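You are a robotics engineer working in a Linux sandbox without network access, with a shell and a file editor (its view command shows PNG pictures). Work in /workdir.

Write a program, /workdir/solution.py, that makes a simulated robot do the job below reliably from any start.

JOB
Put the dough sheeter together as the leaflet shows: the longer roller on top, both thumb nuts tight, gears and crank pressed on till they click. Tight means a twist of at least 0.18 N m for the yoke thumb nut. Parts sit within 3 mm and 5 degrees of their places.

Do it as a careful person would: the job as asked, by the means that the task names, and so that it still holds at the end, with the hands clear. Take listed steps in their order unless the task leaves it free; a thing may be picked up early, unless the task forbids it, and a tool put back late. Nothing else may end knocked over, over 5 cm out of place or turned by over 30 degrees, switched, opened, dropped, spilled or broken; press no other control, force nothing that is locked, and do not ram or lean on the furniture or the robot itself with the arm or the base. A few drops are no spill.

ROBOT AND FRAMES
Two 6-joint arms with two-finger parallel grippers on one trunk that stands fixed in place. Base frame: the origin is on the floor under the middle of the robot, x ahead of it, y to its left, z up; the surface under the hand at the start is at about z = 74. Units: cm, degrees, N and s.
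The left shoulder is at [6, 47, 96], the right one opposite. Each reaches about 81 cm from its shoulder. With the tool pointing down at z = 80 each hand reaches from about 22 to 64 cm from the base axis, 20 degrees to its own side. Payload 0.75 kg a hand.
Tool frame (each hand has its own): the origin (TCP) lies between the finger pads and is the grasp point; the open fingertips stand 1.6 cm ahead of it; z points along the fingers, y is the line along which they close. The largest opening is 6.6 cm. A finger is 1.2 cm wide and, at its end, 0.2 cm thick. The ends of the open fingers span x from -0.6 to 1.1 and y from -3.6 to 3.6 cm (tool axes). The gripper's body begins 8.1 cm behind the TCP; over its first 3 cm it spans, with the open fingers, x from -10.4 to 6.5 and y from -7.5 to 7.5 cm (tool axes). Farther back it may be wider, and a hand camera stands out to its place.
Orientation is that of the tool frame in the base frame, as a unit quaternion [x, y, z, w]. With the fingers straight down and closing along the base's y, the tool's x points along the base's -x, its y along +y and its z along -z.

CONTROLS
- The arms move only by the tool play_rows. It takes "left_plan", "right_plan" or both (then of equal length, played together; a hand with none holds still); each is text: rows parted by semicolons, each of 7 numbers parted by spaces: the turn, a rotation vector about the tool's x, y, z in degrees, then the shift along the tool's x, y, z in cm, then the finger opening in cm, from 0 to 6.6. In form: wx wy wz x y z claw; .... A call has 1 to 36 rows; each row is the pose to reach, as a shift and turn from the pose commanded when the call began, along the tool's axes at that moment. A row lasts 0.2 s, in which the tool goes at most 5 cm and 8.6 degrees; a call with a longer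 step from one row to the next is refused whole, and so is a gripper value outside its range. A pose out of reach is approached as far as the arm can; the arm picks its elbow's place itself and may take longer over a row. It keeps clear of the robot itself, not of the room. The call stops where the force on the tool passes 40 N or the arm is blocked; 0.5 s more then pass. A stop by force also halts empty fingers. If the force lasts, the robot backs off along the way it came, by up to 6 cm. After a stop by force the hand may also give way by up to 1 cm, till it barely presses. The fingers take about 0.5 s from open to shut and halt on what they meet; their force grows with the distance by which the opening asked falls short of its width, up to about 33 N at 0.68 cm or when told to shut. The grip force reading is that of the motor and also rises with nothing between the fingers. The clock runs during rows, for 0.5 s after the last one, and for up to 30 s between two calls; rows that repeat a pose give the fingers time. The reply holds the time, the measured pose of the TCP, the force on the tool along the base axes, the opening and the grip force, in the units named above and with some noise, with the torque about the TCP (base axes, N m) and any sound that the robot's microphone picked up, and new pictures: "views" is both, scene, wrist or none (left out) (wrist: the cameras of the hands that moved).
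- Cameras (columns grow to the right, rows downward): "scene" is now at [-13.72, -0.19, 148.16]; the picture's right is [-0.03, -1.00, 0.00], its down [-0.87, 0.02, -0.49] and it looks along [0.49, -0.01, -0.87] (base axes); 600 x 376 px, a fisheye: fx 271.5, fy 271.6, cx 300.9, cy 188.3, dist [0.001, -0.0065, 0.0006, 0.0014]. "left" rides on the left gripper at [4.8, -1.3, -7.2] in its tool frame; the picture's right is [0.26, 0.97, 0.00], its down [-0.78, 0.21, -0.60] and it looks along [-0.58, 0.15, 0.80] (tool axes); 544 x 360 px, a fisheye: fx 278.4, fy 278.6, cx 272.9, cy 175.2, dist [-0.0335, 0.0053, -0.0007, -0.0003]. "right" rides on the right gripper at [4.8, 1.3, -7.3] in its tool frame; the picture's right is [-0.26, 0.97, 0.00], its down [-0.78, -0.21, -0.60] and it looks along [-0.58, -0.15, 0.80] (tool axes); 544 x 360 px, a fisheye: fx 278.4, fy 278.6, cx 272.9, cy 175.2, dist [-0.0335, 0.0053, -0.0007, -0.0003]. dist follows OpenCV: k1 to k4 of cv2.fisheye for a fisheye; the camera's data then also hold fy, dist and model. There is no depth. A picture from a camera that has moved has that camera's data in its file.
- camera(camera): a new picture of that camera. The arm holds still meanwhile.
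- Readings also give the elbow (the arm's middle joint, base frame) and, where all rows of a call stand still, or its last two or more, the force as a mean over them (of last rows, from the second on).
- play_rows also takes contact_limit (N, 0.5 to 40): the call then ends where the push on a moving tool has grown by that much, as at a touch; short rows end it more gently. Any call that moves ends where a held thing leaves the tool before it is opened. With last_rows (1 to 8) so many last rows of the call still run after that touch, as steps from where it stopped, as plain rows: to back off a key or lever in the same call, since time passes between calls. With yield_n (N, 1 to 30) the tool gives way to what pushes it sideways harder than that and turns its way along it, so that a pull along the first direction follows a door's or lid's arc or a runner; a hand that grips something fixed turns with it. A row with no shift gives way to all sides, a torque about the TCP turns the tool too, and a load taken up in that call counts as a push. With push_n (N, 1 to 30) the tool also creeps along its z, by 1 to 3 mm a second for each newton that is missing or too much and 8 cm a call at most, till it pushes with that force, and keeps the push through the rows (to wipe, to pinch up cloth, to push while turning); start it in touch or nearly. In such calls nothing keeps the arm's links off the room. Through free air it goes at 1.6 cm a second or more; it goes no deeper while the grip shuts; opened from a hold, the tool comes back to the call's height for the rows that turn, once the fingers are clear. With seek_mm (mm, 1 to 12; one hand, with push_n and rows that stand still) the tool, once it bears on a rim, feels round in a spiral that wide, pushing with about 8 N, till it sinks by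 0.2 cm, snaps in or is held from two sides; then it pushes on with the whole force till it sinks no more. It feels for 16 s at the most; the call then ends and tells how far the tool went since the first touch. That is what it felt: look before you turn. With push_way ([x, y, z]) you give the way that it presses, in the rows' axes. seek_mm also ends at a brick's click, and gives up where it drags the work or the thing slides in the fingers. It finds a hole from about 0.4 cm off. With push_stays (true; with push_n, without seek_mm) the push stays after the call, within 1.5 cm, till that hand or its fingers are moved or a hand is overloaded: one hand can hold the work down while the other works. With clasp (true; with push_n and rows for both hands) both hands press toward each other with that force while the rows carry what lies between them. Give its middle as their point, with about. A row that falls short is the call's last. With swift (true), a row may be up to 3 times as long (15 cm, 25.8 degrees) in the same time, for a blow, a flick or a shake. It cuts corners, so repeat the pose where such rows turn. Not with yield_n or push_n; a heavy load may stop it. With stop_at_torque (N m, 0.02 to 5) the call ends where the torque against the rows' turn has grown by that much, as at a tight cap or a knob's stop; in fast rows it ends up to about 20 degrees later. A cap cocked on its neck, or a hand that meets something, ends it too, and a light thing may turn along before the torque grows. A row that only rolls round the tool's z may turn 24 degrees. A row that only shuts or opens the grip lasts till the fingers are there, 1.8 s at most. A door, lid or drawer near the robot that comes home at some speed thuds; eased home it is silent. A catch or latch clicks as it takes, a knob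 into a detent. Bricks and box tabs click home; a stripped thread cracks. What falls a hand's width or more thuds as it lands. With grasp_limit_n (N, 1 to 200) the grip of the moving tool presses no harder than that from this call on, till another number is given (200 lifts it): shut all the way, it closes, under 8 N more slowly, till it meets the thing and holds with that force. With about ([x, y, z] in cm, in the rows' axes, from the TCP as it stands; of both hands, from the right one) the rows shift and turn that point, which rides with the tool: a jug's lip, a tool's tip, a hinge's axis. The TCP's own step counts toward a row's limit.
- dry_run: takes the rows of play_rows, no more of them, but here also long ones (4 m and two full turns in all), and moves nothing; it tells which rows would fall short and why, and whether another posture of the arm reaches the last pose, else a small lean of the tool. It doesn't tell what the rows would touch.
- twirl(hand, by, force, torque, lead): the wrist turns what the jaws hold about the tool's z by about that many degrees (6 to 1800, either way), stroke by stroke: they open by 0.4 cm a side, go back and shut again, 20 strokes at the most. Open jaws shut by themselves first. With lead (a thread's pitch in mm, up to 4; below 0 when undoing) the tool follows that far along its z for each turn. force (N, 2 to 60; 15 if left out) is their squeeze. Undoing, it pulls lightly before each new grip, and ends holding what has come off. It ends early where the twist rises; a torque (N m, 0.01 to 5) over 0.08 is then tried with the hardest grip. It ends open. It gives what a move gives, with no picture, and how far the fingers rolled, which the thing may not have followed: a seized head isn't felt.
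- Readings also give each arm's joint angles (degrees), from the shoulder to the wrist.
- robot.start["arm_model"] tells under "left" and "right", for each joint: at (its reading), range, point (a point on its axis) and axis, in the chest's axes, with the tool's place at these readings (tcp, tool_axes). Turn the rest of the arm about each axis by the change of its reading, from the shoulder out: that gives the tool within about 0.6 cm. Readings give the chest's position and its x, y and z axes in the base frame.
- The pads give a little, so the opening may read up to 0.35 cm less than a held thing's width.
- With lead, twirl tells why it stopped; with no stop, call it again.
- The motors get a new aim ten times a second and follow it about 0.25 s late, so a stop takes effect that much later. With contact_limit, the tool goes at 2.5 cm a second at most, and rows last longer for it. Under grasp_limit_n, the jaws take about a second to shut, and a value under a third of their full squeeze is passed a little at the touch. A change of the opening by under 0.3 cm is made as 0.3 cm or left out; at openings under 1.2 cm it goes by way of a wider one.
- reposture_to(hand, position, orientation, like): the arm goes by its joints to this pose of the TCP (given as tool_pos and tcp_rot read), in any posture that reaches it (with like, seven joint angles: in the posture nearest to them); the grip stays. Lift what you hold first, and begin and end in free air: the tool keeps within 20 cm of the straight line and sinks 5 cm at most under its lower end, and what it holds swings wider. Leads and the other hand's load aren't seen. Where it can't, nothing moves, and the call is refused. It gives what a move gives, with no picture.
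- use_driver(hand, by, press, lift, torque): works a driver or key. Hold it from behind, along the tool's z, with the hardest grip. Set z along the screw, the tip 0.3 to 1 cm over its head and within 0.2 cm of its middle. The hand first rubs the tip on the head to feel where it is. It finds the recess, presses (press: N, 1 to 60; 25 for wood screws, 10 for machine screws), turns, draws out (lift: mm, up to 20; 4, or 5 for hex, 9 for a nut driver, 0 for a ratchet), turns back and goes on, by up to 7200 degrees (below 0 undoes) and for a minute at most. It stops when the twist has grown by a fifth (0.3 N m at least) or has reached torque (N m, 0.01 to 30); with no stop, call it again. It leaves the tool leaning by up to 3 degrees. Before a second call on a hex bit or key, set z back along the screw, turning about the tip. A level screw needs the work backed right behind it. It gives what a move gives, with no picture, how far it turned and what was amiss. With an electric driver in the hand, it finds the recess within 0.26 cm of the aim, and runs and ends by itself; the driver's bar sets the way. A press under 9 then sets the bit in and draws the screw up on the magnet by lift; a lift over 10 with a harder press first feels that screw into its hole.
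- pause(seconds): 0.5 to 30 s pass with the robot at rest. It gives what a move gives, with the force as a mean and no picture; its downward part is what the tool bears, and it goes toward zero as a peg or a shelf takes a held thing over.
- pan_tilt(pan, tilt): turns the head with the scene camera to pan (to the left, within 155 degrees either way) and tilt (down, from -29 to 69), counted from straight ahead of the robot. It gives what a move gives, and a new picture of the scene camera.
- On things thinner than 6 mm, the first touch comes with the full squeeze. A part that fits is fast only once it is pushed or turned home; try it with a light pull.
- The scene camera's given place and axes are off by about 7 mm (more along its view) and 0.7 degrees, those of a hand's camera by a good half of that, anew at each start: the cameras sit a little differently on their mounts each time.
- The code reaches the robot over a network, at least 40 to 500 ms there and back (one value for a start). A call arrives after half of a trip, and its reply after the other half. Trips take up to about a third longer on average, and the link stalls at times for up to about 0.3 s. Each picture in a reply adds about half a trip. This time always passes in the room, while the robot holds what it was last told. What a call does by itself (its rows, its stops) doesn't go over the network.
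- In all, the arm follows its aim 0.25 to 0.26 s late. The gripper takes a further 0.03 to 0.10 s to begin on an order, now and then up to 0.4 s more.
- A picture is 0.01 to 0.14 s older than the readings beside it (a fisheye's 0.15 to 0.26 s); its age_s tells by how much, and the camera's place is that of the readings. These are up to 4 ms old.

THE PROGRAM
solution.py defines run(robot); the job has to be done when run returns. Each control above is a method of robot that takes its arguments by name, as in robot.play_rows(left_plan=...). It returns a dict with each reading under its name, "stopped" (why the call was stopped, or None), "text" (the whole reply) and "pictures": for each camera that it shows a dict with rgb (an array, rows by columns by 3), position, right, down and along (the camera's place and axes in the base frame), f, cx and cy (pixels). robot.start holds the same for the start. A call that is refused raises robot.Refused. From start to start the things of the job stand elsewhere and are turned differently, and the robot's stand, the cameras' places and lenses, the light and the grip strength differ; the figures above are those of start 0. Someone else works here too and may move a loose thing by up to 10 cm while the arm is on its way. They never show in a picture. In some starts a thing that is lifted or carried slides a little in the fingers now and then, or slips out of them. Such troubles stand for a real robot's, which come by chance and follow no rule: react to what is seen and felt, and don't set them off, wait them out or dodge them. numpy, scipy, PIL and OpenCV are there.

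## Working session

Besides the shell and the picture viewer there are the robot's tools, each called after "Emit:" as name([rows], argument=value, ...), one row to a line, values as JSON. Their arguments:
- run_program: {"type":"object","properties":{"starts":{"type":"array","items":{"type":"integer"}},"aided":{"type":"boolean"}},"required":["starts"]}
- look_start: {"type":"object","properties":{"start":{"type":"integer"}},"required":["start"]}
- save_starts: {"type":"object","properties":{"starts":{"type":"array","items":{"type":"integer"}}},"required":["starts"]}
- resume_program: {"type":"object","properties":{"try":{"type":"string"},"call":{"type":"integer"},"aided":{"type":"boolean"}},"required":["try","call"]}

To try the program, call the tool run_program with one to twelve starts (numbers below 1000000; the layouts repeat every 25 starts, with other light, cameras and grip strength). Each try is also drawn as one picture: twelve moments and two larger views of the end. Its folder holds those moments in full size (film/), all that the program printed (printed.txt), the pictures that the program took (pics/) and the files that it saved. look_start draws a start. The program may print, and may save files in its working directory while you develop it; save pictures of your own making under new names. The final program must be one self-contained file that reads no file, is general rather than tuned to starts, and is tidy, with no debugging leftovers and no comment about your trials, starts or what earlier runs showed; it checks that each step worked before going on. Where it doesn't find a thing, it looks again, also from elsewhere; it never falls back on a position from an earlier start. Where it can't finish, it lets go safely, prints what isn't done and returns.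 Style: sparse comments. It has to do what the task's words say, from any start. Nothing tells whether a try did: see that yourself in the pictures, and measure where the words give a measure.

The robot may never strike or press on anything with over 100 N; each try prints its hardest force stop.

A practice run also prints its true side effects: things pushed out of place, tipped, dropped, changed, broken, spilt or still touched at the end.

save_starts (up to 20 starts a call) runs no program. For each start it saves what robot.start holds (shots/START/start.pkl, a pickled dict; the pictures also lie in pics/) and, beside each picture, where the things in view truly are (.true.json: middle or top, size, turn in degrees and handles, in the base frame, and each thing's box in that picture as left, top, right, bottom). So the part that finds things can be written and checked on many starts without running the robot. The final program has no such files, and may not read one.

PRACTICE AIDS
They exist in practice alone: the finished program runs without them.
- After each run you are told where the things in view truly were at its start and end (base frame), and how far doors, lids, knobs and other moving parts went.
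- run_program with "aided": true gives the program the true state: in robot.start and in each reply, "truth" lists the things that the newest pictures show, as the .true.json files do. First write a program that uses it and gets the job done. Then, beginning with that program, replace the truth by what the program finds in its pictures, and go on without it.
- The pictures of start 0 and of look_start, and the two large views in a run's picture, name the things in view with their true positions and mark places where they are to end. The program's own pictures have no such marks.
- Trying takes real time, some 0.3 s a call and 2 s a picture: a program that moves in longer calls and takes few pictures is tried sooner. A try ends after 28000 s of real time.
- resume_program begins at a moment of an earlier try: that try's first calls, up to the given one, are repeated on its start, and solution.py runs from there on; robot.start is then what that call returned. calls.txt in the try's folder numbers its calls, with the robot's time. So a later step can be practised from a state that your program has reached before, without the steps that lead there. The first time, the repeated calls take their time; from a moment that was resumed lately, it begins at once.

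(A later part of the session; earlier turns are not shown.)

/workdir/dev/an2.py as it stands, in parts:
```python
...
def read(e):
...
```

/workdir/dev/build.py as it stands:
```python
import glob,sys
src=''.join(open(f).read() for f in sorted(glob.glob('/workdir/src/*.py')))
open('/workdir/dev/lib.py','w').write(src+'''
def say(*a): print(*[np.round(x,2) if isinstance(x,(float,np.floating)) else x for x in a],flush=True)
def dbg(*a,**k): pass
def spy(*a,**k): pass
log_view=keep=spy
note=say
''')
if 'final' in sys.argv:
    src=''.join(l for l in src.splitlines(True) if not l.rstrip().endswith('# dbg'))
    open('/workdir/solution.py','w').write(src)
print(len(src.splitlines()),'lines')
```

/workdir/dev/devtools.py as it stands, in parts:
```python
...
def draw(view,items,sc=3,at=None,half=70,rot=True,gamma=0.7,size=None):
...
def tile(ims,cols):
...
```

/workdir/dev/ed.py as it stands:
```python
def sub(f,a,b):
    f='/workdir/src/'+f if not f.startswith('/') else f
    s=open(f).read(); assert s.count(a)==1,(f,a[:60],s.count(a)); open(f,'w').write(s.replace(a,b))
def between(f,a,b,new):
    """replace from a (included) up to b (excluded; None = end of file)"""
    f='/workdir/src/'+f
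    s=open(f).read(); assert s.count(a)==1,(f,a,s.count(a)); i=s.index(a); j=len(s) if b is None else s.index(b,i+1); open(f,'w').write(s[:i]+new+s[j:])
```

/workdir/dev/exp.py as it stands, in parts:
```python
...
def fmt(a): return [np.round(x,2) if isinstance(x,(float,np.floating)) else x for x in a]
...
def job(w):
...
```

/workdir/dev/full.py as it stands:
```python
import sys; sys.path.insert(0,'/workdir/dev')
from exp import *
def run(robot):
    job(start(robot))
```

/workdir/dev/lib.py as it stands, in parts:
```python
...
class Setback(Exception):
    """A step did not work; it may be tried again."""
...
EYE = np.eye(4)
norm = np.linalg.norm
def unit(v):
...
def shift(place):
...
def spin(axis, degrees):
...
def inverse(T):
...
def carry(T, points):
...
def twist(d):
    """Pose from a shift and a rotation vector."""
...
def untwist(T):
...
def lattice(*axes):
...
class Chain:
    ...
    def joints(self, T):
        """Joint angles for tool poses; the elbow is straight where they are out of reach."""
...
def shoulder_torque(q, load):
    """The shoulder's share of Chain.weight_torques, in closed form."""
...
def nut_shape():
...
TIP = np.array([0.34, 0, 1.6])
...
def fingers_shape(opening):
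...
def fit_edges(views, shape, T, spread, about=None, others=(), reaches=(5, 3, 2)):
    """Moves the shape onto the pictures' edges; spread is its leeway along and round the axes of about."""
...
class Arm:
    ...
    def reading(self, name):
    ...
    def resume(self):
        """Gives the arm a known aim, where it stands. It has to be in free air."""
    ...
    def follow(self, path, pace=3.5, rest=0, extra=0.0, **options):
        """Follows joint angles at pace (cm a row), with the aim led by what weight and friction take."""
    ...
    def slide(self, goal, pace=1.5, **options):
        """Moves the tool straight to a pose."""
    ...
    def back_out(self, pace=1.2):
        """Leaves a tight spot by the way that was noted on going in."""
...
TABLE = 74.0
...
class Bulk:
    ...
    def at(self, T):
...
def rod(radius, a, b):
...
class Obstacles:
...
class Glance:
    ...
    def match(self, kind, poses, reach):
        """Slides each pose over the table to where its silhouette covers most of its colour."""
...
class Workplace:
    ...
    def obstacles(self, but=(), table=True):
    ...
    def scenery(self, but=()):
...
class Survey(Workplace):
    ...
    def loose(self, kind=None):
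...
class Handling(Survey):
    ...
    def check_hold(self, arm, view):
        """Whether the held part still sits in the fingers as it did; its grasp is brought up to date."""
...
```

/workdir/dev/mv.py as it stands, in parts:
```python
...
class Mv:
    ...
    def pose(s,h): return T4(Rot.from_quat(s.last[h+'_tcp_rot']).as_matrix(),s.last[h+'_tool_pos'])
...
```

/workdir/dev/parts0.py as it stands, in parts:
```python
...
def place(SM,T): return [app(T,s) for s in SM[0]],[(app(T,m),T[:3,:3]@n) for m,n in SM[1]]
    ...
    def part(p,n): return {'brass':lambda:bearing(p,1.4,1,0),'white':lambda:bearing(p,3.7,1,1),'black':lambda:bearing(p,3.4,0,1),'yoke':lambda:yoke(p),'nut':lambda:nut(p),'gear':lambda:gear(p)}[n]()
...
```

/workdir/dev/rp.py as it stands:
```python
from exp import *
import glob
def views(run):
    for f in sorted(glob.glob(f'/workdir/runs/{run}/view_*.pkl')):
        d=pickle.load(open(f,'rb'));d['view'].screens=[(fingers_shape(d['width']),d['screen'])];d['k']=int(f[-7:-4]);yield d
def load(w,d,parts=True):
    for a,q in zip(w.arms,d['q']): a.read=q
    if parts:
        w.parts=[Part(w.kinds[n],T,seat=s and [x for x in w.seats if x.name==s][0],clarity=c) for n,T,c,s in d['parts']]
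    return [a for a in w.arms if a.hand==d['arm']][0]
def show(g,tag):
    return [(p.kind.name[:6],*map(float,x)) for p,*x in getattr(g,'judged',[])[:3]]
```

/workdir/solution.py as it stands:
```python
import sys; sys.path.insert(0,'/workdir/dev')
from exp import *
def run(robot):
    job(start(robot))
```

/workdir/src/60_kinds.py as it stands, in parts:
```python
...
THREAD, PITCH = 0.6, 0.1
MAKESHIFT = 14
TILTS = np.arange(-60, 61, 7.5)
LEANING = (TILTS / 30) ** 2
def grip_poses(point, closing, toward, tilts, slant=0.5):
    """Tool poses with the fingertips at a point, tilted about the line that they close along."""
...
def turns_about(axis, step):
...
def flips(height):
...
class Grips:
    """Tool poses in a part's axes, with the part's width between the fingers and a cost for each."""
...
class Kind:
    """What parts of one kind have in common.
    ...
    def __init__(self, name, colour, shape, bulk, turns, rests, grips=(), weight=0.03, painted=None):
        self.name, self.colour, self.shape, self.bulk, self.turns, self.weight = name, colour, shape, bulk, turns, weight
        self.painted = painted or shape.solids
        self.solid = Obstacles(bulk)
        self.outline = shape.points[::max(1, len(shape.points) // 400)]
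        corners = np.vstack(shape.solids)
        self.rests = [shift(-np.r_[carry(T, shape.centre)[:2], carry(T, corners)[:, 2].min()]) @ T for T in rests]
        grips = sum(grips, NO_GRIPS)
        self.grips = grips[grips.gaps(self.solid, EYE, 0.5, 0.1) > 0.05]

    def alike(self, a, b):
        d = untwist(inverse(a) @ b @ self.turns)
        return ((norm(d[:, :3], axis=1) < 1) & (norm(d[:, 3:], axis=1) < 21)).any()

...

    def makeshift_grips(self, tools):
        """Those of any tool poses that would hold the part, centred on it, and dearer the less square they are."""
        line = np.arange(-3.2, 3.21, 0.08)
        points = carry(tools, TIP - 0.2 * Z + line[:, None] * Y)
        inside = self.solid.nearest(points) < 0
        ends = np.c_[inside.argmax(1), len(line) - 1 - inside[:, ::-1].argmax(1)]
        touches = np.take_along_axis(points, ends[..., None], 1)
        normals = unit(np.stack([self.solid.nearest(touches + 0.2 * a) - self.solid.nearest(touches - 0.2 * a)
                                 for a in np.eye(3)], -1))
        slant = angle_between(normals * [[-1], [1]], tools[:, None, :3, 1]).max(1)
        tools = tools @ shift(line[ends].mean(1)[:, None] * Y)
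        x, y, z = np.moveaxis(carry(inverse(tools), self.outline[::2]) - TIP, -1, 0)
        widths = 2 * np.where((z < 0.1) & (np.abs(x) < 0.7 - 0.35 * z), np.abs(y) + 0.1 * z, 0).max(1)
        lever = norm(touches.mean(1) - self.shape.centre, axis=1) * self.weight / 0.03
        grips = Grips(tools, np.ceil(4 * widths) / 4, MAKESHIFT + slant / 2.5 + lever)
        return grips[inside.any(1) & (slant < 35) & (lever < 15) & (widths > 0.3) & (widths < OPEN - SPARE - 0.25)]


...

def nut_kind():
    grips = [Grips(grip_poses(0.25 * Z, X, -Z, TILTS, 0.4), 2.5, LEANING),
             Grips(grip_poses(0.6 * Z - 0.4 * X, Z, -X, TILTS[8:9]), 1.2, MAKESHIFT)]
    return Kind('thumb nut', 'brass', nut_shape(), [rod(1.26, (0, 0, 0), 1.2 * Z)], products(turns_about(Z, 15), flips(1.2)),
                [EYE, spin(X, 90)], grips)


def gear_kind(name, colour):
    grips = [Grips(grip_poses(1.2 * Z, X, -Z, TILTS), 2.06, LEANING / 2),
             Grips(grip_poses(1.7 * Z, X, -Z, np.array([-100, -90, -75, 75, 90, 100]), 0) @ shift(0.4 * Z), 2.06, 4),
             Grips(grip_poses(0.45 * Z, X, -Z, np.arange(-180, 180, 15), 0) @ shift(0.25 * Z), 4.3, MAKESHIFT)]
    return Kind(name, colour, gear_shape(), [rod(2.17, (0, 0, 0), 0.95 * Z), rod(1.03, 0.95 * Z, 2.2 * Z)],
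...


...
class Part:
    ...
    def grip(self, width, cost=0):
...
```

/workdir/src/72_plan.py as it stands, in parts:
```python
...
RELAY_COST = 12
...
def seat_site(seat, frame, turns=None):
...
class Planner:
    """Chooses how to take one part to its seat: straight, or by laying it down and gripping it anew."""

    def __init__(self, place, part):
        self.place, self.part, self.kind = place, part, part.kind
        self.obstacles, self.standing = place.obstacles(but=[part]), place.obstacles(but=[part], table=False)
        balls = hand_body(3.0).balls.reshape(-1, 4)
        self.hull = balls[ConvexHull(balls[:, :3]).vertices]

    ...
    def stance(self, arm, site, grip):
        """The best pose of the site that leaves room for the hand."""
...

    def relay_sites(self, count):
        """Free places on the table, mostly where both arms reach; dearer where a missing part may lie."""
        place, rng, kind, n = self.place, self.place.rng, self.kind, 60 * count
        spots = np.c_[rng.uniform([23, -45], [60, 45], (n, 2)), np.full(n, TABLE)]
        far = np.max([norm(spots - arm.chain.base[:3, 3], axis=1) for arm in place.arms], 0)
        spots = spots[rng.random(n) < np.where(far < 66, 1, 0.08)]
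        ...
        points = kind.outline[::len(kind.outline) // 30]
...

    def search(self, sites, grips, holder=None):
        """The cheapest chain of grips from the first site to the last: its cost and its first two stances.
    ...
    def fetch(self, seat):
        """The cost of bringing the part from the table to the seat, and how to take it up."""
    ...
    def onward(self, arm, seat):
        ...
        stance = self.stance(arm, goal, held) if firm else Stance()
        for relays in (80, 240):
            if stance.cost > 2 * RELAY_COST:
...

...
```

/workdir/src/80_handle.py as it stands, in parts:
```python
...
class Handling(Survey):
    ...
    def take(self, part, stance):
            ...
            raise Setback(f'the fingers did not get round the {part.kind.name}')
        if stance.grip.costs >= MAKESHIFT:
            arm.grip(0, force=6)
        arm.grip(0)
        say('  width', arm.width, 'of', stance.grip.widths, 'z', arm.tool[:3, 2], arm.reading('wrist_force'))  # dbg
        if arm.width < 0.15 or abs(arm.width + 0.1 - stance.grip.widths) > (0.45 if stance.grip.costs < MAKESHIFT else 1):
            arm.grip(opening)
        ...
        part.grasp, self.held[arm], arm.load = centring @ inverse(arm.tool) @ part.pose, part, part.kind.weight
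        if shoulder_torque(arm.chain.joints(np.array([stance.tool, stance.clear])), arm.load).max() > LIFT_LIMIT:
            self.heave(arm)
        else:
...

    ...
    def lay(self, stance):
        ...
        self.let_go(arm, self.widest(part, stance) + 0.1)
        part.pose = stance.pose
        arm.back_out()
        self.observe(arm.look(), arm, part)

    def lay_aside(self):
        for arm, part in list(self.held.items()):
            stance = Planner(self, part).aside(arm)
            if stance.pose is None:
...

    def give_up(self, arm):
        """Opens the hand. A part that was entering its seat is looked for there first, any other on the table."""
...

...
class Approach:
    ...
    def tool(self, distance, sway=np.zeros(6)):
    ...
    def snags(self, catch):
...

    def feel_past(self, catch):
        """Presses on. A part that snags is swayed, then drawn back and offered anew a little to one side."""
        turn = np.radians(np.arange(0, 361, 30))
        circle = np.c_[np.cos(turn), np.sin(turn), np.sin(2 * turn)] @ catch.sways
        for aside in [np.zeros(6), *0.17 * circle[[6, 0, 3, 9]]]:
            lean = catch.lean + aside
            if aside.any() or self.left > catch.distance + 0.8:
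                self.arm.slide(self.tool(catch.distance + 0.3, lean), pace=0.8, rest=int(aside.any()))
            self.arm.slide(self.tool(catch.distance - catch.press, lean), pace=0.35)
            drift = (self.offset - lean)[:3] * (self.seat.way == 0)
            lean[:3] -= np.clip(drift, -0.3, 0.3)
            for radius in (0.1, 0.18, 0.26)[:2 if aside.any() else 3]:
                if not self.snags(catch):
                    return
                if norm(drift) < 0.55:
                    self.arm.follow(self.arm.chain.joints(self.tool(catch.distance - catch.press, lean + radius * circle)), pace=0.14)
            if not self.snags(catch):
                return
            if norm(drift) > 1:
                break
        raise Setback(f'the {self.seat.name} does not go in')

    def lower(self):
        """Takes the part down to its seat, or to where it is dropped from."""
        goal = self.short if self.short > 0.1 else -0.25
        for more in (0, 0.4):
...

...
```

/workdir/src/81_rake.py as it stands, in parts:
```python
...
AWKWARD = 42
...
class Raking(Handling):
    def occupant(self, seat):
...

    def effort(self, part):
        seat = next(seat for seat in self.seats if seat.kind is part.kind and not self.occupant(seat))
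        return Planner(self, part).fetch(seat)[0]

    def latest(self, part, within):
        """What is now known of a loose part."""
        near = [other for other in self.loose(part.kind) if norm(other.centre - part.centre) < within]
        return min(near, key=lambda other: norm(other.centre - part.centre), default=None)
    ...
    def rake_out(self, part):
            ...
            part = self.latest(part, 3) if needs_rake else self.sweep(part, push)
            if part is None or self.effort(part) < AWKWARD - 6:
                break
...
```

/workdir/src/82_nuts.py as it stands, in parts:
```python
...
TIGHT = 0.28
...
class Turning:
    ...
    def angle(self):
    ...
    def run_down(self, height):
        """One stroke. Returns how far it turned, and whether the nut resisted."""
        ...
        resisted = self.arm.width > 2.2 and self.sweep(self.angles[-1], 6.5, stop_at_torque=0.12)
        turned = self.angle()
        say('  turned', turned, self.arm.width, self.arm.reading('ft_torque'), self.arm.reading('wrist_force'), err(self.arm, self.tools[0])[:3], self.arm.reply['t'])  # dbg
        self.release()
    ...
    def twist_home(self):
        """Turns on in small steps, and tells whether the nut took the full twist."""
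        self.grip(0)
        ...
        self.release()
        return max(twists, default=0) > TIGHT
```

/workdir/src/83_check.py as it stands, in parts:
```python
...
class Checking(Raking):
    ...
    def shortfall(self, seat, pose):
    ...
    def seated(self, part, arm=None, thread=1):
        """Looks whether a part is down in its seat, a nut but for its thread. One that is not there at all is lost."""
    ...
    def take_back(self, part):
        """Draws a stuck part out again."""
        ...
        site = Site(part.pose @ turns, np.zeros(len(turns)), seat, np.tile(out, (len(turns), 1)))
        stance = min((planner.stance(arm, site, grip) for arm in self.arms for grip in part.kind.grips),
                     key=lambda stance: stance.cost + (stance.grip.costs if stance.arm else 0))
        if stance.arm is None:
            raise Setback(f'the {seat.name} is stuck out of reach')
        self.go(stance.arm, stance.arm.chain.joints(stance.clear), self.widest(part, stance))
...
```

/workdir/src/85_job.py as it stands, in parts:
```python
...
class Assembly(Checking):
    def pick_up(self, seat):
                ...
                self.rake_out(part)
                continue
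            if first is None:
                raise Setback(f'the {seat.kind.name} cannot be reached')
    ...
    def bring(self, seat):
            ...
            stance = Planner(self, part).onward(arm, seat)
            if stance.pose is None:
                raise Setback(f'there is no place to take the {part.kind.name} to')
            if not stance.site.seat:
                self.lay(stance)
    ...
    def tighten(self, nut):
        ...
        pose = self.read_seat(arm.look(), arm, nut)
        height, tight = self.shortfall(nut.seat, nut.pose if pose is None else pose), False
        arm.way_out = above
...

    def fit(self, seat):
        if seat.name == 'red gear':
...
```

View /workdir/tmp/a.png

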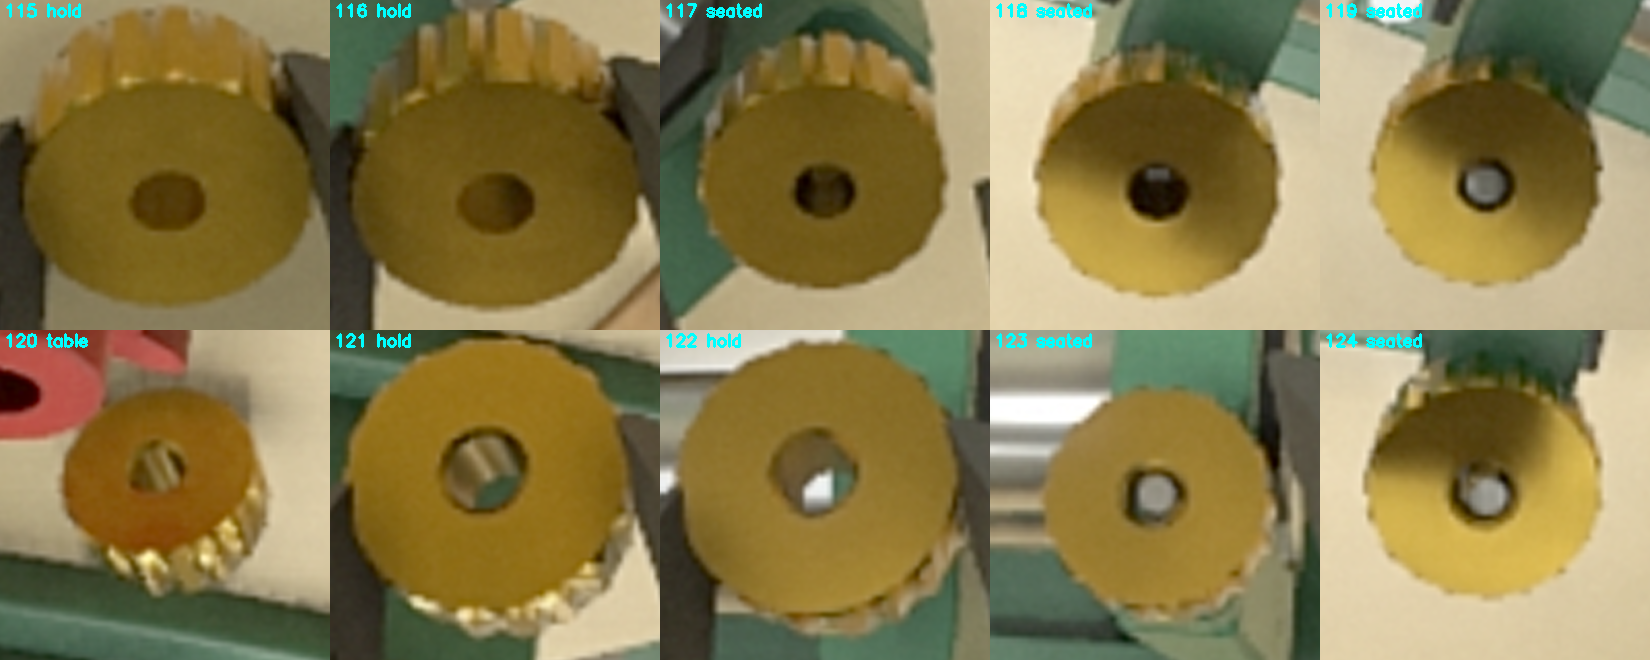

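```bash
cd /workdir/dev; python - <<'E'
from ed import *
# --- laying down
sub('72_plan.py',"""    def __init__(self, place, part):
        self.place, self.part, self.kind = place, part, part.kind
        self.obstacles, self.standing = place.obstacles(but=[part]), place.obstacles(but=[part], table=False)
""","""    def __init__(self, place, part, filled=()):
        self.place, self.part, self.kind = place, part, part.kind
        bulk = place.bulk(but=[part]) + [b.at(place.frame @ seat.pose) for seat in filled for b in seat.kind.bulk]
        self.obstacles, self.standing = Obstacles(bulk), Obstacles(bulk[1:])
""")
sub('72_plan.py',"""                        continue
                    swept =""","""                        cost += 10 if self.part in self.place.held.values() else np.inf
                    swept =""")
sub('72_plan.py','''    def relay_sites(self, count):
        """Free places on the table, mostly where both arms reach; dearer where a missing part may lie."""''',
'''    def relay_sites(self, count, drop=0.0):
        """Free places on the table or so high over it, mostly where both arms reach; dearer where a missing part may lie."""''')
sub('72_plan.py',"np.full(n, TABLE)]\n        far","np.full(n, TABLE + drop)]\n        far")
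between('72_plan.py',"        for relays in (80, 240):",None,'''        for relays, drop in ((80, 0), (80, 0.25), (240, 0.25)):
            if stance.cost > 2 * RELAY_COST:
                found = self.search([goal, *self.relay_sites(relays, drop), goal], self.kind.grips + held[None], arm)
                if found[2]:
                    return found[2]
        return stance if stance.arm else self.aside(arm)

    def aside(self, arm):
        """Where to lay down the part that an arm holds, and be done with it. If need be it drops the last bit."""
        held = self.part.grip(arm.width)
        for drop in (0, 0.25, 0.6, 1.5):
            stances = [self.stance(arm, site, held) for site in self.relay_sites(60, drop)]
            if any(stance.arm for stance in stances):
                return min(stances, key=lambda stance: stance.cost)
        raise Setback(f'there is no place to lay the {self.kind.name} down')
''')
sub('85_job.py',"""            if stance.pose is None:
                raise Setback(f'there is no place to take the {part.kind.name} to')
""","")
between('80_handle.py',"            stance = Planner(self, part).aside(arm)","    def give_up","""            self.lay(Planner(self, part).aside(arm))

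""")
sub('80_handle.py',"        part.pose = stance.pose\n","        part.pose = shift((TABLE - part.kind.lowest(stance.pose)) * Z) @ stance.pose\n")
sub('60_kinds.py',"""        corners = np.vstack(shape.solids)
        self.rests = [shift(-np.r_[carry(T, shape.centre)[:2], carry(T, corners)[:, 2].min()]) @ T for T in rests]
""","""        self.rests = [shift(-np.r_[carry(T, shape.centre)[:2], self.lowest(T)]) @ T for T in rests]
""")
sub('60_kinds.py',"    def alike(self, a, b):","""    def lowest(self, pose):
        return carry(pose, np.vstack(self.shape.solids))[:, 2].min()

    def alike(self, a, b):""")
# --- the pads turn a part square
sub('60_kinds.py',"""        x, y, z = np.moveaxis(carry(inverse(tools), self.outline[::2]) - TIP, -1, 0)
        widths = 2 * np.where((z < 0.1) & (np.abs(x) < 0.7 - 0.35 * z), np.abs(y) + 0.1 * z, 0).max(1)
""","""        widths = 2 * self.extents(inverse(tools)).max(1)
""")
sub('60_kinds.py',"    def makeshift_grips(self, tools):",'''    def extents(self, grasps):
        """How far a part so held reaches toward each of the two pads."""
        x, y, z = np.moveaxis(carry(grasps, self.outline) - TIP, -1, 0)
        pinched = (z < 0.1) & (np.abs(x) < 0.7 - 0.35 * z)
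        return np.column_stack([np.where(pinched, side * y + 0.1 * z, -9).max(1) for side in (1, -1)])

    def squeezed(self, grasp, width):
        """What becomes of a slanted grasp when the pads turn the part till they are so far apart."""
        turns = lattice([0], [0], [0], np.arange(-39, 40, 3), [0], np.arange(-39, 40, 3))
        grasps = shift(TIP) @ twist(turns) @ shift(-TIP) @ grasp
        extents = self.extents(grasps)
        k = (np.abs(extents.sum(1) - width - 0.1) + norm(turns, axis=1) / 200).argmin()
        return shift(np.diff(extents[k]) / 2 * Y) @ grasps[k]

    def makeshift_grips(self, tools):''')
sub('80_handle.py',"""        if shoulder_torque(arm.chain.joints(np.array([stance.tool""","""        if stance.grip.costs >= MAKESHIFT:
            part.grasp = part.kind.squeezed(part.grasp, arm.width)
        if shoulder_torque(arm.chain.joints(np.array([stance.tool""")
sub('80_handle.py',"(0.45 if stance.grip.costs < MAKESHIFT else 1)","(0.45 if stance.grip.costs < MAKESHIFT else 1.3)")
# --- raking
between('81_rake.py',"    def effort(self, part):","    def latest",'''    def effort(self, part):
        """The cost of fetching a part, once the seats before its own are filled."""
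        empty = [seat for seat in self.seats if not self.occupant(seat)]
        turn = [seat.kind for seat in empty].index(part.kind)
        return Planner(self, part, empty[:turn]).fetch(empty[turn])[0]

''')
sub('81_rake.py',"if part is None or self.effort(part) < AWKWARD - 6:","if part is None or (not needs_rake and self.effort(part) < AWKWARD - 6):")
# --- skidding on a shaft's end
between('80_handle.py',"    def feel_past(self, catch):","    def lower",'''    def feel_past(self, catch):
        """Presses on. A part that snags is swayed, then drawn back and offered anew a little to one side.

        On a shaft's end it may skid sideways; it then starts farther back, so that the skid takes it over the shaft.
        """
        turn = np.radians(np.arange(0, 361, 30))
        circle, skid = np.c_[np.cos(turn), np.sin(turn), np.sin(2 * turn)] @ catch.sways, np.zeros(6)
        for aside in [np.zeros(6), *0.17 * circle[[6, 0, 3, 9]]]:
            lean = catch.lean + aside - skid
            if aside.any() or self.left > catch.distance + 0.8:
                self.arm.slide(self.tool(catch.distance + 0.3, lean), pace=0.8, rest=int(aside.any()))
            self.arm.slide(self.tool(catch.distance - catch.press, lean), pace=0.35)
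            drift = (self.offset - lean)[:3] * (self.seat.way == 0)
            lean[:3] -= np.clip(drift, -0.3, 0.3)
            for radius in (0.1, 0.18, 0.26)[:2 if aside.any() else 3]:
                if norm(drift) < 0.55 and self.snags(catch):
                    self.arm.follow(self.arm.chain.joints(self.tool(catch.distance - catch.press, lean + radius * circle)), pace=0.14)
            if not self.snags(catch):
                return
            if norm(drift) > 1 and not self.seat.snaps:
                break
            skid[:3] = 0.2 * unit(drift + 1e-9) * (self.seat.snaps and norm(drift) > 0.55)
        raise Setback(f'the {self.seat.name} does not go in')

''')
# --- nuts
between('60_kinds.py',"def nut_kind():","def gear_kind",'''def nut_kind():
    """It looks alike both ways up, but takes the thread only from below."""
    from_above = grip_poses(0.25 * Z, X, -Z, TILTS, 0.4)
    grips = [Grips(flip @ from_above, 2.5, LEANING) for flip in flips(1.2)]
    grips += [Grips(grip_poses(0.6 * Z - 0.4 * X, Z, -X, TILTS[8:9]), 1.2, MAKESHIFT)]
    return Kind('thumb nut', 'brass', nut_shape(), [rod(1.26, (0, 0, 0), 1.2 * Z)], turns_about(Z, 15), [EYE, spin(X, 90)], grips)


''')
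sub('82_nuts.py',"""        turned = self.angle()
""","""        turned, resisted = self.angle(), resisted or self.arm.reading('ft_torque')[2] > 0.2
""")
sub('82_nuts.py','"""Turns on in small steps, and tells whether the nut took the full twist."""','"""Turns on in small steps. Returns the greatest twist that the nut took."""')
sub('82_nuts.py',"return max(twists, default=0) > TIGHT\n","return max(twists, default=0)\n")
between('85_job.py',"        height, tight = self.shortfall","    def fit(self, seat):",'''        height, most = self.shortfall(nut.seat, nut.pose if pose is None else pose), 0
        arm.way_out = above
        for _ in range(int(8 + 12 * 360 / turning.angles[-1])):
            turned, resisted = turning.run_down(height)
            height -= PITCH * turned / 360
            nut.pose = shift(max(height, 0) * Z) @ home
            if height < (0.3 if resisted else -0.25):
                most = max(most, turning.twist_home())
            if most > TIGHT or height < -0.45:
                break
        arm.back_out()
        if most > TIGHT:
            nut.pose = home
        down, name = self.seated(nut, arm, thread=0), nut.seat.name
        if down and most < 0.15:
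            nut.pose = home @ flips(1.2)[1]
            self.take_back(nut)
            raise Setback(f'the {name} spins freely and has to be turned over')
        if not (down and most > TIGHT):
            raise Setback(f'the {name} is not tight on its yoke')

''')
between('83_check.py',"        stance = min((planner.stance(arm, site, grip)","            raise Setback(f'the {seat.name} is stuck","""        stance = planner.search([site, *planner.relay_sites(80), seat_site(seat, self.frame)], part.kind.grips)[1]
        if stance is None:
""")
E
python build.py; cat > h14.py <<'E'
from rp import *
lib.say=lambda *a:print(*fmt(a))
import glob
# makeshift holds: does the squeezed grasp fit the picture better?
for f in sorted(glob.glob('../runs/03[57]_start*/log.txt')):
    L=open(f).read().splitlines();ks=[]
    for i,l in enumerate(L):
        m=re.match(r'  width ([\d.]+) of ([\d.]+) ',l)
        if m and abs(float(m[2])-float(m[1]))>0.3:
            mm=re.search(r'view (\d+) hold',' '.join(L[i+1:i+3]))
            if mm: ks.append((int(mm[1]),float(m[2])))
    if not ks: continue
    run=f.split('/')[-2];w=resume(f'{run}/ck_cal.pkl',None)
    for k,planned in ks:
        d=pickle.load(open(f'../runs/{run}/view_{k:03d}.pkl','rb'));v=d['view'];v.screens=[(fingers_shape(d['width']),d['screen'])]
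        arm=load(w,d);part=w.parts[d['held'][0]];g=d['held'][1];w.held={arm:part};tips=arm.tool@shift(TIP);out=[]
        for G in (g,part.kind.squeezed(g,d['width'])):
            out.append(max(fit_edges([v],part.kind.shape,arm.tool@G,sp,tips,w.scenery(),(4,3,2)).quality for sp in ([0.05,0.03,0.02,0.3,0.3,0.6],[0.15,0.04,0.15,1,5,1])))
        print(run,k,part.kind.name,d['width'],planned,np.round(out,2),untwist(shift(-TIP)@G@inverse(g)@shift(TIP)).round(1))
E
python h14.py
```

```text
2871 lines
035_start11 33 bottom bearing 3.3 3.75 [0.63 0.62] [-0.  -0.1 -0.   0.   0.   0. ]
035_start6 48 middle bearing 3.29 3.6 [0.56 0.56] [ 0. -0.  0.  0.  0.  0.]
037_start26 66 top bearing 3.39 3.75 [0.71 0.7 ] [-0.   0.1 -0.  -3.  -0.   3. ]
037_start26 77 yoke 1.71 2.75 [0.11 0.36] [ -0.    0.2   0.  -12.    0.   -9. ]
037_start33 108 yoke 1.71 2.75 [0.33 0.33] [ 0.  -0.1  0.   9.   0.   3. ]
037_start39 81 yoke 1.71 2.5 [0.22 0.63] [-0.  -0.1  0.   9.   0.  -9. ]
037_start42 59 middle bearing 2.26 3.0 [0.33 0.4 ] [ 0. -0.  0. -6. -0. -3.]
```

```bash
cd /workdir/dev; cat > h15.py <<'E'
from rp import *
lib.say=lambda *a:print(*fmt(a))
ims=[]
for run,k in (('037_start26',77),('037_start33',108),('037_start39',81),('037_start42',59)):
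    w=resume(f'{run}/ck_cal.pkl',None)
    d=pickle.load(open(f'../runs/{run}/view_{k:03d}.pkl','rb'));v=d['view'];v.screens=[(fingers_shape(d['width']),d['screen'])]
    arm=load(w,d);part=w.parts[d['held'][0]];g=d['held'][1];w.held={arm:part};arm.reply[arm.hand+'_width']=d['width']
    part.grasp=G=part.kind.squeezed(g,d['width'])
    ims.append(draw(v,[(part.kind.shape,arm.tool@G)],at=carry(arm.tool,TIP),half=130,size=390,rot=False))
    w.check_hold(arm,v)
    ims.append(draw(v,[(part.kind.shape,part.pose)],at=carry(arm.tool,TIP),half=130,size=390,rot=False))
    print(run,'closing axis in part',inverse(g)[:3,1].round(2),inverse(G)[:3,1].round(2),'tip',carry(inverse(g),TIP).round(2))
cv2.imwrite('../tmp/a.png',tile(ims,4))
E
python h15.py
```

```text
  hold SLID [-0.   -0.03 -0.   -0.1  -0.02 -0.48] q 0.26 | loose [-0.52 -0.03  0.5  -2.61 -0.85 -3.35] 0.64
037_start26 closing axis in part [0.95 0.31 0.04] [ 1.    0.06 -0.  ] tip [ 0.13 -0.21  0.66]
  hold SLID [ 0.   -0.01 -0.   -0.07 -0.2  -0.2 ] q 0.33 | loose [-0.23  0.03  0.41  1.69 -1.05  4.5 ] 0.63
037_start33 closing axis in part [-0.97  0.23  0.01] [-0.99  0.08  0.07] tip [0.1  0.89 0.72]
  hold SLID [-0.03  0.03  0.01  0.67  0.09 -2.79] q 0.54 | loose [ 0.15  0.03  0.17  2.43  0.96 -2.12] 0.73
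037_start39 closing axis in part [-0.96 -0.27 -0.05] [-1.   -0.06  0.01] tip [ 0.04 -0.73  0.61]
  hold  [ 0.09  0.03  0.01 -0.06 -0.01  0.23] q 0.36 | loose [ 0.68  0.05  0.89 -3.67 98.44  0.86] 0.42
037_start42 closing axis in part [-0.97 -0.06  0.25] [-0.99 -0.06  0.14] tip [-0.03  0.61  1.33]
```

View /workdir/tmp/a.png

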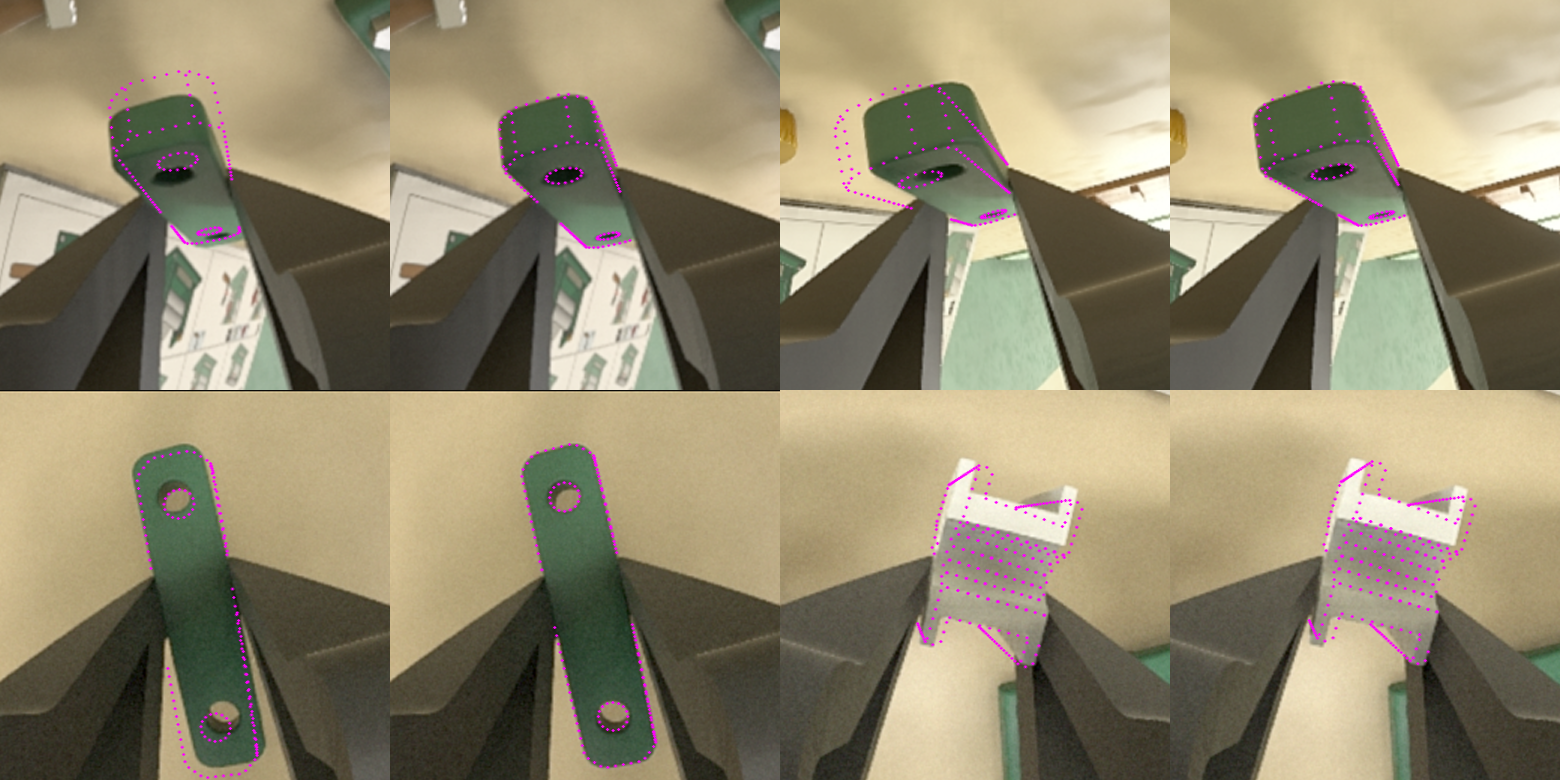

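```bash
cd /workdir/dev; python - <<'E'
from ed import *
sub('60_kinds.py',"np.where(pinched, side * y + 0.1 * z, -9)","np.where(pinched, side * y + splay * z, -9)")
sub('60_kinds.py',"def extents(self, grasps):","def extents(self, grasps, splay=0.0):")
sub('60_kinds.py',"self.extents(inverse(tools)).max(1)","self.extents(inverse(tools), 0.1).max(1)")
sub('60_kinds.py',"np.abs(extents.sum(1) - width - 0.1) + norm(turns, axis=1) / 200","np.abs(extents.sum(1) - width) + norm(turns, axis=1) / 200")
E
python build.py; python h15.py; python h14.py
```

```text
2871 lines
  hold SLID [ 0.03  0.04  0.01 -0.01  0.15 -0.09] q 0.37 | loose [-0.51  0.08  0.5  -7.95  0.97  4.8 ] 0.64
037_start26 closing axis in part [0.95 0.31 0.04] [0.98 0.01 0.18] tip [ 0.13 -0.21  0.66]
  hold SLID [-0.02  0.02  0.    0.1   0.13  0.4 ] q 0.34 | loose [-0.23  0.04  0.39 -4.3  -1.44  4.42] 0.63
037_start33 closing axis in part [-0.97  0.23  0.01] [-0.99  0.    0.14] tip [0.1  0.89 0.72]
  hold  [ 0.14  0.   -0.    0.2   0.04  0.  ] q 0.52 | loose [ 0.25  0.01 -0.02  1.9   0.63  0.28] 0.57
037_start39 closing axis in part [-0.96 -0.27 -0.05] [-0.97 -0.02 -0.24] tip [ 0.04 -0.73  0.61]
  hold  [ 0.09  0.04 -0.01  0.03  0.07 -0.7 ] q 0.48 | loose [ 0.23  0.05 -0.21  0.37  1.42 -1.18] 0.55
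037_start42 closing axis in part [-0.97 -0.06  0.25] [-1.   -0.01 -0.  ] tip [-0.03  0.61  1.33]
035_start11 33 bottom bearing 3.3 3.75 [0.63 0.3 ] [ -0.    0.2   0.   27.    0.  -12. ]
035_start6 48 middle bearing 3.29 3.6 [0.56 0.56] [0. 0. 0. 0. 0. 0.]
037_start26 66 top bearing 3.39 3.75 [0.71 0.73] [-0.   0.1  0.   0.   0.   0. ]
037_start26 77 yoke 1.71 2.75 [0.11 0.41] [  0.    0.1   0.   -6.    0.  -18. ]
037_start33 108 yoke 1.71 2.75 [0.33 0.55] [ 0.  -0.1  0.  15.  -0.   3. ]
037_start39 81 yoke 1.71 2.5 [0.22 0.57] [ -0.    0.1  -0.   -3.   -0.  -18. ]
037_start42 59 middle bearing 2.26 3.0 [0.33 0.55] [  0.   0.  -0. -12.   0.  -9.]
```

```bash
cd /workdir/dev; python - <<'E'
from ed import *
sub('60_kinds.py',"np.abs(extents.sum(1) - width) + norm(turns, axis=1) / 200","np.abs(extents.sum(1) - width - 0.1) + norm(turns, axis=1) / 200")
sub('80_handle.py',"""        if stance.grip.costs >= MAKESHIFT:
            part.grasp""","""        if stance.grip.widths - arm.width > 0.55:
            part.grasp""")
E
python build.py; python h15.py
```

```text
2871 lines
  hold SLID [ 0.03  0.04  0.01 -0.01  0.15 -0.09] q 0.37 | loose [-0.51  0.08  0.5  -7.95  0.97  4.8 ] 0.64
037_start26 closing axis in part [0.95 0.31 0.04] [0.98 0.01 0.18] tip [ 0.13 -0.21  0.66]
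  hold SLID [ 0.01  0.03  0.   -0.04 -0.19  0.59] q 0.46 | loose [-0.22  0.02  0.4  -1.26 -0.96  1.41] 0.63
037_start33 closing axis in part [-0.97  0.23  0.01] [-1.    0.01  0.07] tip [0.1  0.89 0.72]
  hold  [ 0.15  0.02  0.    0.09  0.05 -0.55] q 0.56 | loose [ 0.18  0.    0.11  0.89  0.05 -0.27] 0.61
037_start39 closing axis in part [-0.96 -0.27 -0.05] [-0.99 -0.02 -0.13] tip [ 0.04 -0.73  0.61]
  hold  [ 0.08  0.03 -0.01 -0.19  0.12 -0.16] q 0.47 | loose [ 0.23  0.05 -0.24 -0.57  1.34 -0.32] 0.56
037_start42 closing axis in part [-0.97 -0.06  0.25] [-1.    0.01  0.05] tip [-0.03  0.61  1.33]
```

```bash
cd /workdir; cat > solution.py <<'E'
import sys; sys.path.insert(0,'/workdir/dev')
from exp import *
def run(robot):
    w=resume('037_start48/ck_s11.pkl',robot);w.done+=w.seats[12:];w.mishaps=[]
    nut,=w.loose(w.kinds['thumb nut'])
    if nut.pose[1,2]>0: nut.pose=nut.pose@flips(1.2)[1]
    print(nut.pose.round(2))
    job(w)
E
```

```text
(no output)
```

Emit:
resume_program(try="037_start48", call=540)

```text
start 48: the program ran to its end; ended at 2194 s after 219 calls; force stops 0; side effects: none; picture: runs/038_start48/film.png
truly, at the start (base frame, cm): brass bottom bearing middle [30.2, -13.9, 74.7], turned 18.0 degrees; brass bottom bearing middle [31.4, -27.1, 74.7], turned -66.0 degrees; white middle bearing middle [41.9, 31.5, 75.9], turned -96.0 degrees; white middle bearing middle [38.7, 18.7, 75.9], turned -130.0 degrees; black top bearing middle [29.4, 21.3, 75.7], turned 4.0 degrees; black top bearing middle [63.7, -1.0, 75.7], turned -175.0 degrees; lower sheeter roller middle [52.2, 14.2, 76.6], turned 11.0 degrees; upper sheeter roller middle [59.9, 14.9, 76.6], turned -169.0 degrees; green sheeter yoke middle [61.9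, -45.8, 74.5], turned 61.0 degrees; green sheeter yoke middle [64.0, -25.1, 74.5], turned 169.0 degrees; yoke thumb nut middle [56.8, -29.0, 74.6], turned 3.0 degrees; white sheeter gear middle [42.9, -42.0, 75.1], turned 29.0 degrees; red sheeter gear middle [47.3, -33.5, 75.1], turned -55.0 degrees; sheeter crank middle [30.0, -46.5, 75.0], turned 170.0 degrees; roller rest middle [55.8, 15.8, 74.7], turned -79.0 degrees
truly, at the end (base frame, cm): brass bottom bearing middle [45.0, -7.6, 80.9], turned 90.0 degrees; brass bottom bearing middle [45.0, -22.4, 80.9], turned 90.0 degrees; white middle bearing middle [45.0, -7.6, 83.5], turned -90.0 degrees; white middle bearing middle [45.0, -22.4, 83.5], turned -90.0 degrees; black top bearing middle [45.0, -7.6, 87.0], turned -90.0 degrees; black top bearing middle [45.0, -22.5, 87.0], turned -90.0 degrees; lower sheeter roller middle [45.0, -16.0, 81.6], turned 0.0 degrees; upper sheeter roller middle [45.0, -16.8, 85.3], turned 0.0 degrees; green sheeter yoke middle [45.0, -7.7, 89.3], turned 90.0 degrees; green sheeter yoke middle [45.0, -22.4, 89.3], turned -92.0 degrees; yoke thumb nut middle [42.3, -22.4, 90.4], turned -131.0 degrees; yoke thumb nut middle [42.3, -7.6, 90.4], turned -9.0 degrees; white sheeter gear middle [42.9, -42.0, 75.1], turned 29.0 degrees; red sheeter gear middle [47.3, -33.5, 75.1], turned -55.0 degrees; sheeter crank middle [30.0, -46.5, 75.0], turned 170.0 degrees
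[[  0.89   0.     0.45  44.73]
 [  0.45  -0.    -0.89 -30.03]
 [ -0.     1.    -0.    75.27]
 [  0.     0.     0.     1.  ]]
SETBACK right thumb nut the right thumb nut spins freely and has to be turned over call 642
DONE
t 2194.0 cpu 10 views 11 MB 186
```

```bash
cd /workdir; grep -v "^  at \|view" runs/038_start48/log.txt | cut -c1-150
```

```text
== checkpoint s11 after call 540
right thumb nut cost 2.47 right direct [ 45.   -30.57  75.27] t 0 call 540
  hover [ 0.01 -0.09 -0.    0.01  0.    2.35] 8.85 16
  width 2.4 of 2.5 z [-0.17  0.7  -0.69] [-3.  -1.   3.7]
  hold  [ 0.09  0.01  0.01 -0.   -0.05 -0.01] q 0.66 | loose [ 0.06  0.    0.07  0.1  -0.99  0.15] 0.66
  hold  [ 0.04  0.01  0.02 -0.   -0.03 -0.04] q 0.67 | loose [-0.01 -0.    0.12  0.13 -0.29  0.05] 0.68
  frame [-0.01  0.01  0.03  0.07  0.07 -0.08] q 0.73 221.47
  short -0.0 z [ 0.69  0.19 -0.7 ] right
  lined up [-0.04  0.07  1.46 -0.14  0.08  0.18]
  feel 1.2 left 1.35 [ 0.43  0.3   1.35  0.38 -1.23  0.41] [-2.6 -1.  11.5]
  feel 1.2 left 0.61 [-0.07 -0.1   0.61  0.05 -0.45  0.37] [2.3 2.4 2.6]
  feel 1.2 left 0.61 [-0.07 -0.1   0.61  0.05 -0.45  0.37] [2.3 2.4 2.6]
  feel 1.2 left 0.61 [-0.07 -0.1   0.61  0.05 -0.45  0.37] [2.3 2.4 2.6]
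  down 0.61 [-0.07 -0.1   0.61  0.05 -0.45  0.37] [2.3 2.4 2.6]
  frame [-0.02 -0.03  0.03  0.03  0.07  0.06] q 0.72 245.25
  seated 0.66 56.31 0.85 short 0.18
tighten right [ 0.  0. -1.] 320
  frame [0.05 0.01 0.   0.01 0.06 0.07] q 0.73 78.76
  seated 0.69 61.74 0.86 short 0.15
  turned 320.07 2.4 [-0.03  0.12  0.  ] [4.4 2.5 1.1] [ 0.02  0.02 -0.  ] 1612.4
  turned 319.79 2.4 [ 0.02 -0.03  0.  ] [2.9 0.5 0.7] [ 0.01 -0.05  0.07] 1640.0
  turned 319.83 2.4 [ 0.03  0.   -0.01] [ 2.5  0.7 -0.6] [-0.01  0.04  0.01] 1667.6
  turned 320.04 2.42 [-0.02  0.05  0.02] [3.4 2.2 0.5] [-0.01 -0.01  0.03] 1694.5
  turned 319.97 2.45 [-0.03  0.06 -0.03] [3.8 1.7 0.7] [-0.02 -0.03  0.01] 1720.9
  twist 6 5.48 [-0.01 -0.05  0.02] [0.2 0.1 0.1] 2.48
  twist 12 11.49 [0.   0.02 0.04] [-2.3 -0.8 -0.2] 2.48
  twist 18 17.69 [0.02 0.1  0.05] [-1.6 -0.7  1. ] 2.48
  twist 24 23.55 [ 0.03 -0.03 -0.04] [-2.9 -0.3  0.1] 2.48
  twist 30 29.62 [-0.02  0.06  0.02] [-1.7 -1.9  0.9] 2.48
  twist 36 35.98 [ 0.06 -0.04  0.05] [-2.5 -2.2  1. ] 2.48
  turned 319.84 2.48 [-0.02  0.02 -0.01] [ 3.9  3.  -0.3] [0.01 0.   0.07] 1766.2
  twist 6 5.62 [-0.12 -0.1   0.03] [ 0.6 -0.9  4.3] 2.48
  twist 12 11.46 [-0.07  0.03  0.06] [ 0.4 -1.   3.6] 2.48
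  twist 18 17.93 [-0.09  0.04  0.  ] [0.3 0.  3.1] 2.48
  twist 24 23.94 [ 0.01 -0.02  0.  ] [-2.3 -2.4  2.1] 2.48
  twist 30 29.96 [-0.04  0.02 -0.01] [-0.9 -0.5  2.6] 2.48
  twist 36 36.04 [ 0.01 -0.06  0.04] [-0.1 -0.4  1.2] 2.48
  turned 319.82 2.48 [ 0.04  0.01 -0.03] [3.3 1.7 0.3] [0.05 0.08 0.02] 1812.4
  twist 6 6.08 [ 0.01 -0.04  0.02] [3.2 2.3 0.1] 2.48
  twist 12 11.8 [ 0.02 -0.07  0.01] [-3.5 -1.1  0.9] 2.48
  twist 18 18.03 [ 0.05 -0.08  0.03] [-2.1 -2.9  0. ] 2.48
  twist 24 24.07 [-0.03  0.03  0.  ] [2.9 1.1 0.3] 2.48
  twist 30 29.93 [-0.03 -0.1  -0.02] [-2.8 -2.  -0.1] 2.48
  twist 36 35.82 [ 0.01 -0.03 -0.01] [-0.8 -1.5  1.2] 2.48
  frame [ 0.05 -0.    0.    0.    0.05  0.07] q 0.74 79.15
  seated 0.68 60.92 0.85 short 0.08
  width 2.42 of 2.5 z [ 0.74 -0.44  0.5 ] [-2.7 -2.7  2.7]
  hold  [ 0.04  0.01  0.01 -0.   -0.05 -0.01] q 0.65 | loose [ 0.02  0.01  0.05 -0.07 -0.11 -0.1 ] 0.65
SETBACK right thumb nut the right thumb nut spins freely and has to be turned over call 642
  hold  [ 0.    0.01  0.   -0.   -0.05 -0.05] q 0.72 | loose [-0.01  0.01  0.02 -0.01 -0.32 -0.09] 0.72
  frame [-0.04 -0.05  0.03  0.05  0.08  0.07] q 0.74 223.35
  short -0.0 z [ 0.83  0.23 -0.51] right
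  lined up [-0.04  0.04  1.55  0.08  0.02 -0.02]
  feel 1.2 left 0.64 [-0.05  0.02  0.64  0.27 -0.26  0.12] [-2.3 -0.5  4.8]
  feel 1.2 left 0.64 [-0.05  0.02  0.64  0.27 -0.26  0.12] [-2.3 -0.5  4.8]
  feel 1.2 left 0.64 [-0.05  0.02  0.64  0.27 -0.26  0.12] [-2.3 -0.5  4.8]
  feel 1.2 left 0.64 [-0.05  0.02  0.64  0.27 -0.26  0.12] [-2.3 -0.5  4.8]
  down 0.64 [-0.05  0.02  0.64  0.27 -0.26  0.12] [-2.3 -0.5  4.8]
  frame [-0.04 -0.07  0.02  0.04  0.15  0.1 ] q 0.75 243.09
  seated 0.7 63.5 0.89 short 0.68
tighten right [ 0.  0. -1.] 320
  frame [ 0.04 -0.01  0.   -0.01  0.07  0.05] q 0.74 80.32
  seated 0.71 63.45 0.86 short 0.7
  turned 319.85 2.45 [ 0.04 -0.12  0.07] [ 2.   0.9 -1.4] [ 0.01 -0.01 -0.06] 1917.2
   the right arm stopped: stopped in row 19 (right hand): the torque grew by the amount asked; the commanded pose is now the measured one
  turned 100.25 2.4 [ 0.14 -0.11 -0.05] [-1.   0.2  0.6] [-0.02  0.06 -0.02] 1936.6
   the right arm stopped: stopped in row 11 (right hand): the held thing left the tool; the commanded pose is now the measured one
  turned 223.87 0.0 [ 0.07  0.02 -0.05] [ 1.8  1.7 -0.3] [ 0.27 -0.11  0.91] 1957.0
  turned 319.48 2.4 [0.06 0.03 0.03] [ 3.   2.6 -7.7] [-0.   -0.   -0.02] 1989.8
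  turned 319.78 2.4 [0.06 0.06 0.04] [  5.    2.6 -10. ] [0.05 0.1  0.02] 2020.2
  turned 319.67 2.4 [-0.04  0.17  0.07] [ 5.7  3.9 -6.8] [ 0.07  0.07 -0.06] 2050.9
  turned 319.78 2.4 [0.05 0.17 0.01] [ 6.1  4.1 -8.8] [ 0.   -0.   -0.12] 2083.4
   the right arm stopped: stopped in row 13 (right hand): the torque grew by the amount asked; the commanded pose is now the measured one
  turned 58.46 2.42 [ 0.09 -0.05 -0.03] [-0.8 -0.9 -0.8] [ 0.02 -0.01  0.07] 2104.1
  twist 6 5.18 [-0.18  0.14  0.08] [ 1.8  1.7 -6.9] 2.48
  twist 12 11.46 [-0.14  0.14  0.  ] [ 0.5 -0.6  0.9] 2.48
  twist 18 17.36 [-0.25 -0.01  0.07] [-3.6 -3.5 -2.9] 2.48
  twist 24 23.25 [0.09 0.21 0.03] [-3.7 -2.2 -2.7] 2.48
  twist 30 29.45 [ 0.09 -0.01  0.05] [-3.8 -2.2 -6.1] 2.48
  twist 36 35.5 [-0.21  0.08  0.04] [-2.5 -0.5 -6.3] 2.48
   the right arm stopped: stopped in row 25 (right hand): the held thing left the tool; the commanded pose is now the measured one
  turned 311.63 0.0 [ 0.02 -0.12 -0.03] [ 0.2  0.3 -0.1] [ 0.11 -1.89  0.27] 2149.3
  twist 6 5.48 [-0.04  0.06  0.07] [-1.7 -1.1 -4.6] 2.42
  twist 12 10.43 [0.04 0.07 0.18] [-3.1 -2.8 -4. ] 2.4
  twist 18 14.58 [0.01 0.09 0.42] [-0.8 -2.  -3.4] 2.4
  twist 24 21.38 [ 0.06 -0.08  0.36] [-3.4 -2.5 -5.1] 2.45
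  frame [ 0.06 -0.    0.   -0.01  0.06  0.04] q 0.75 79.97
  seated 0.68 59.66 0.86 short 0.11
DONE
```

```bash
cd /workdir; cp dev/full.py solution.py
rm -rf runs/02[0-9]_start*/pics runs/03[0-3]_start*/pics
```

```text
(no output)
```

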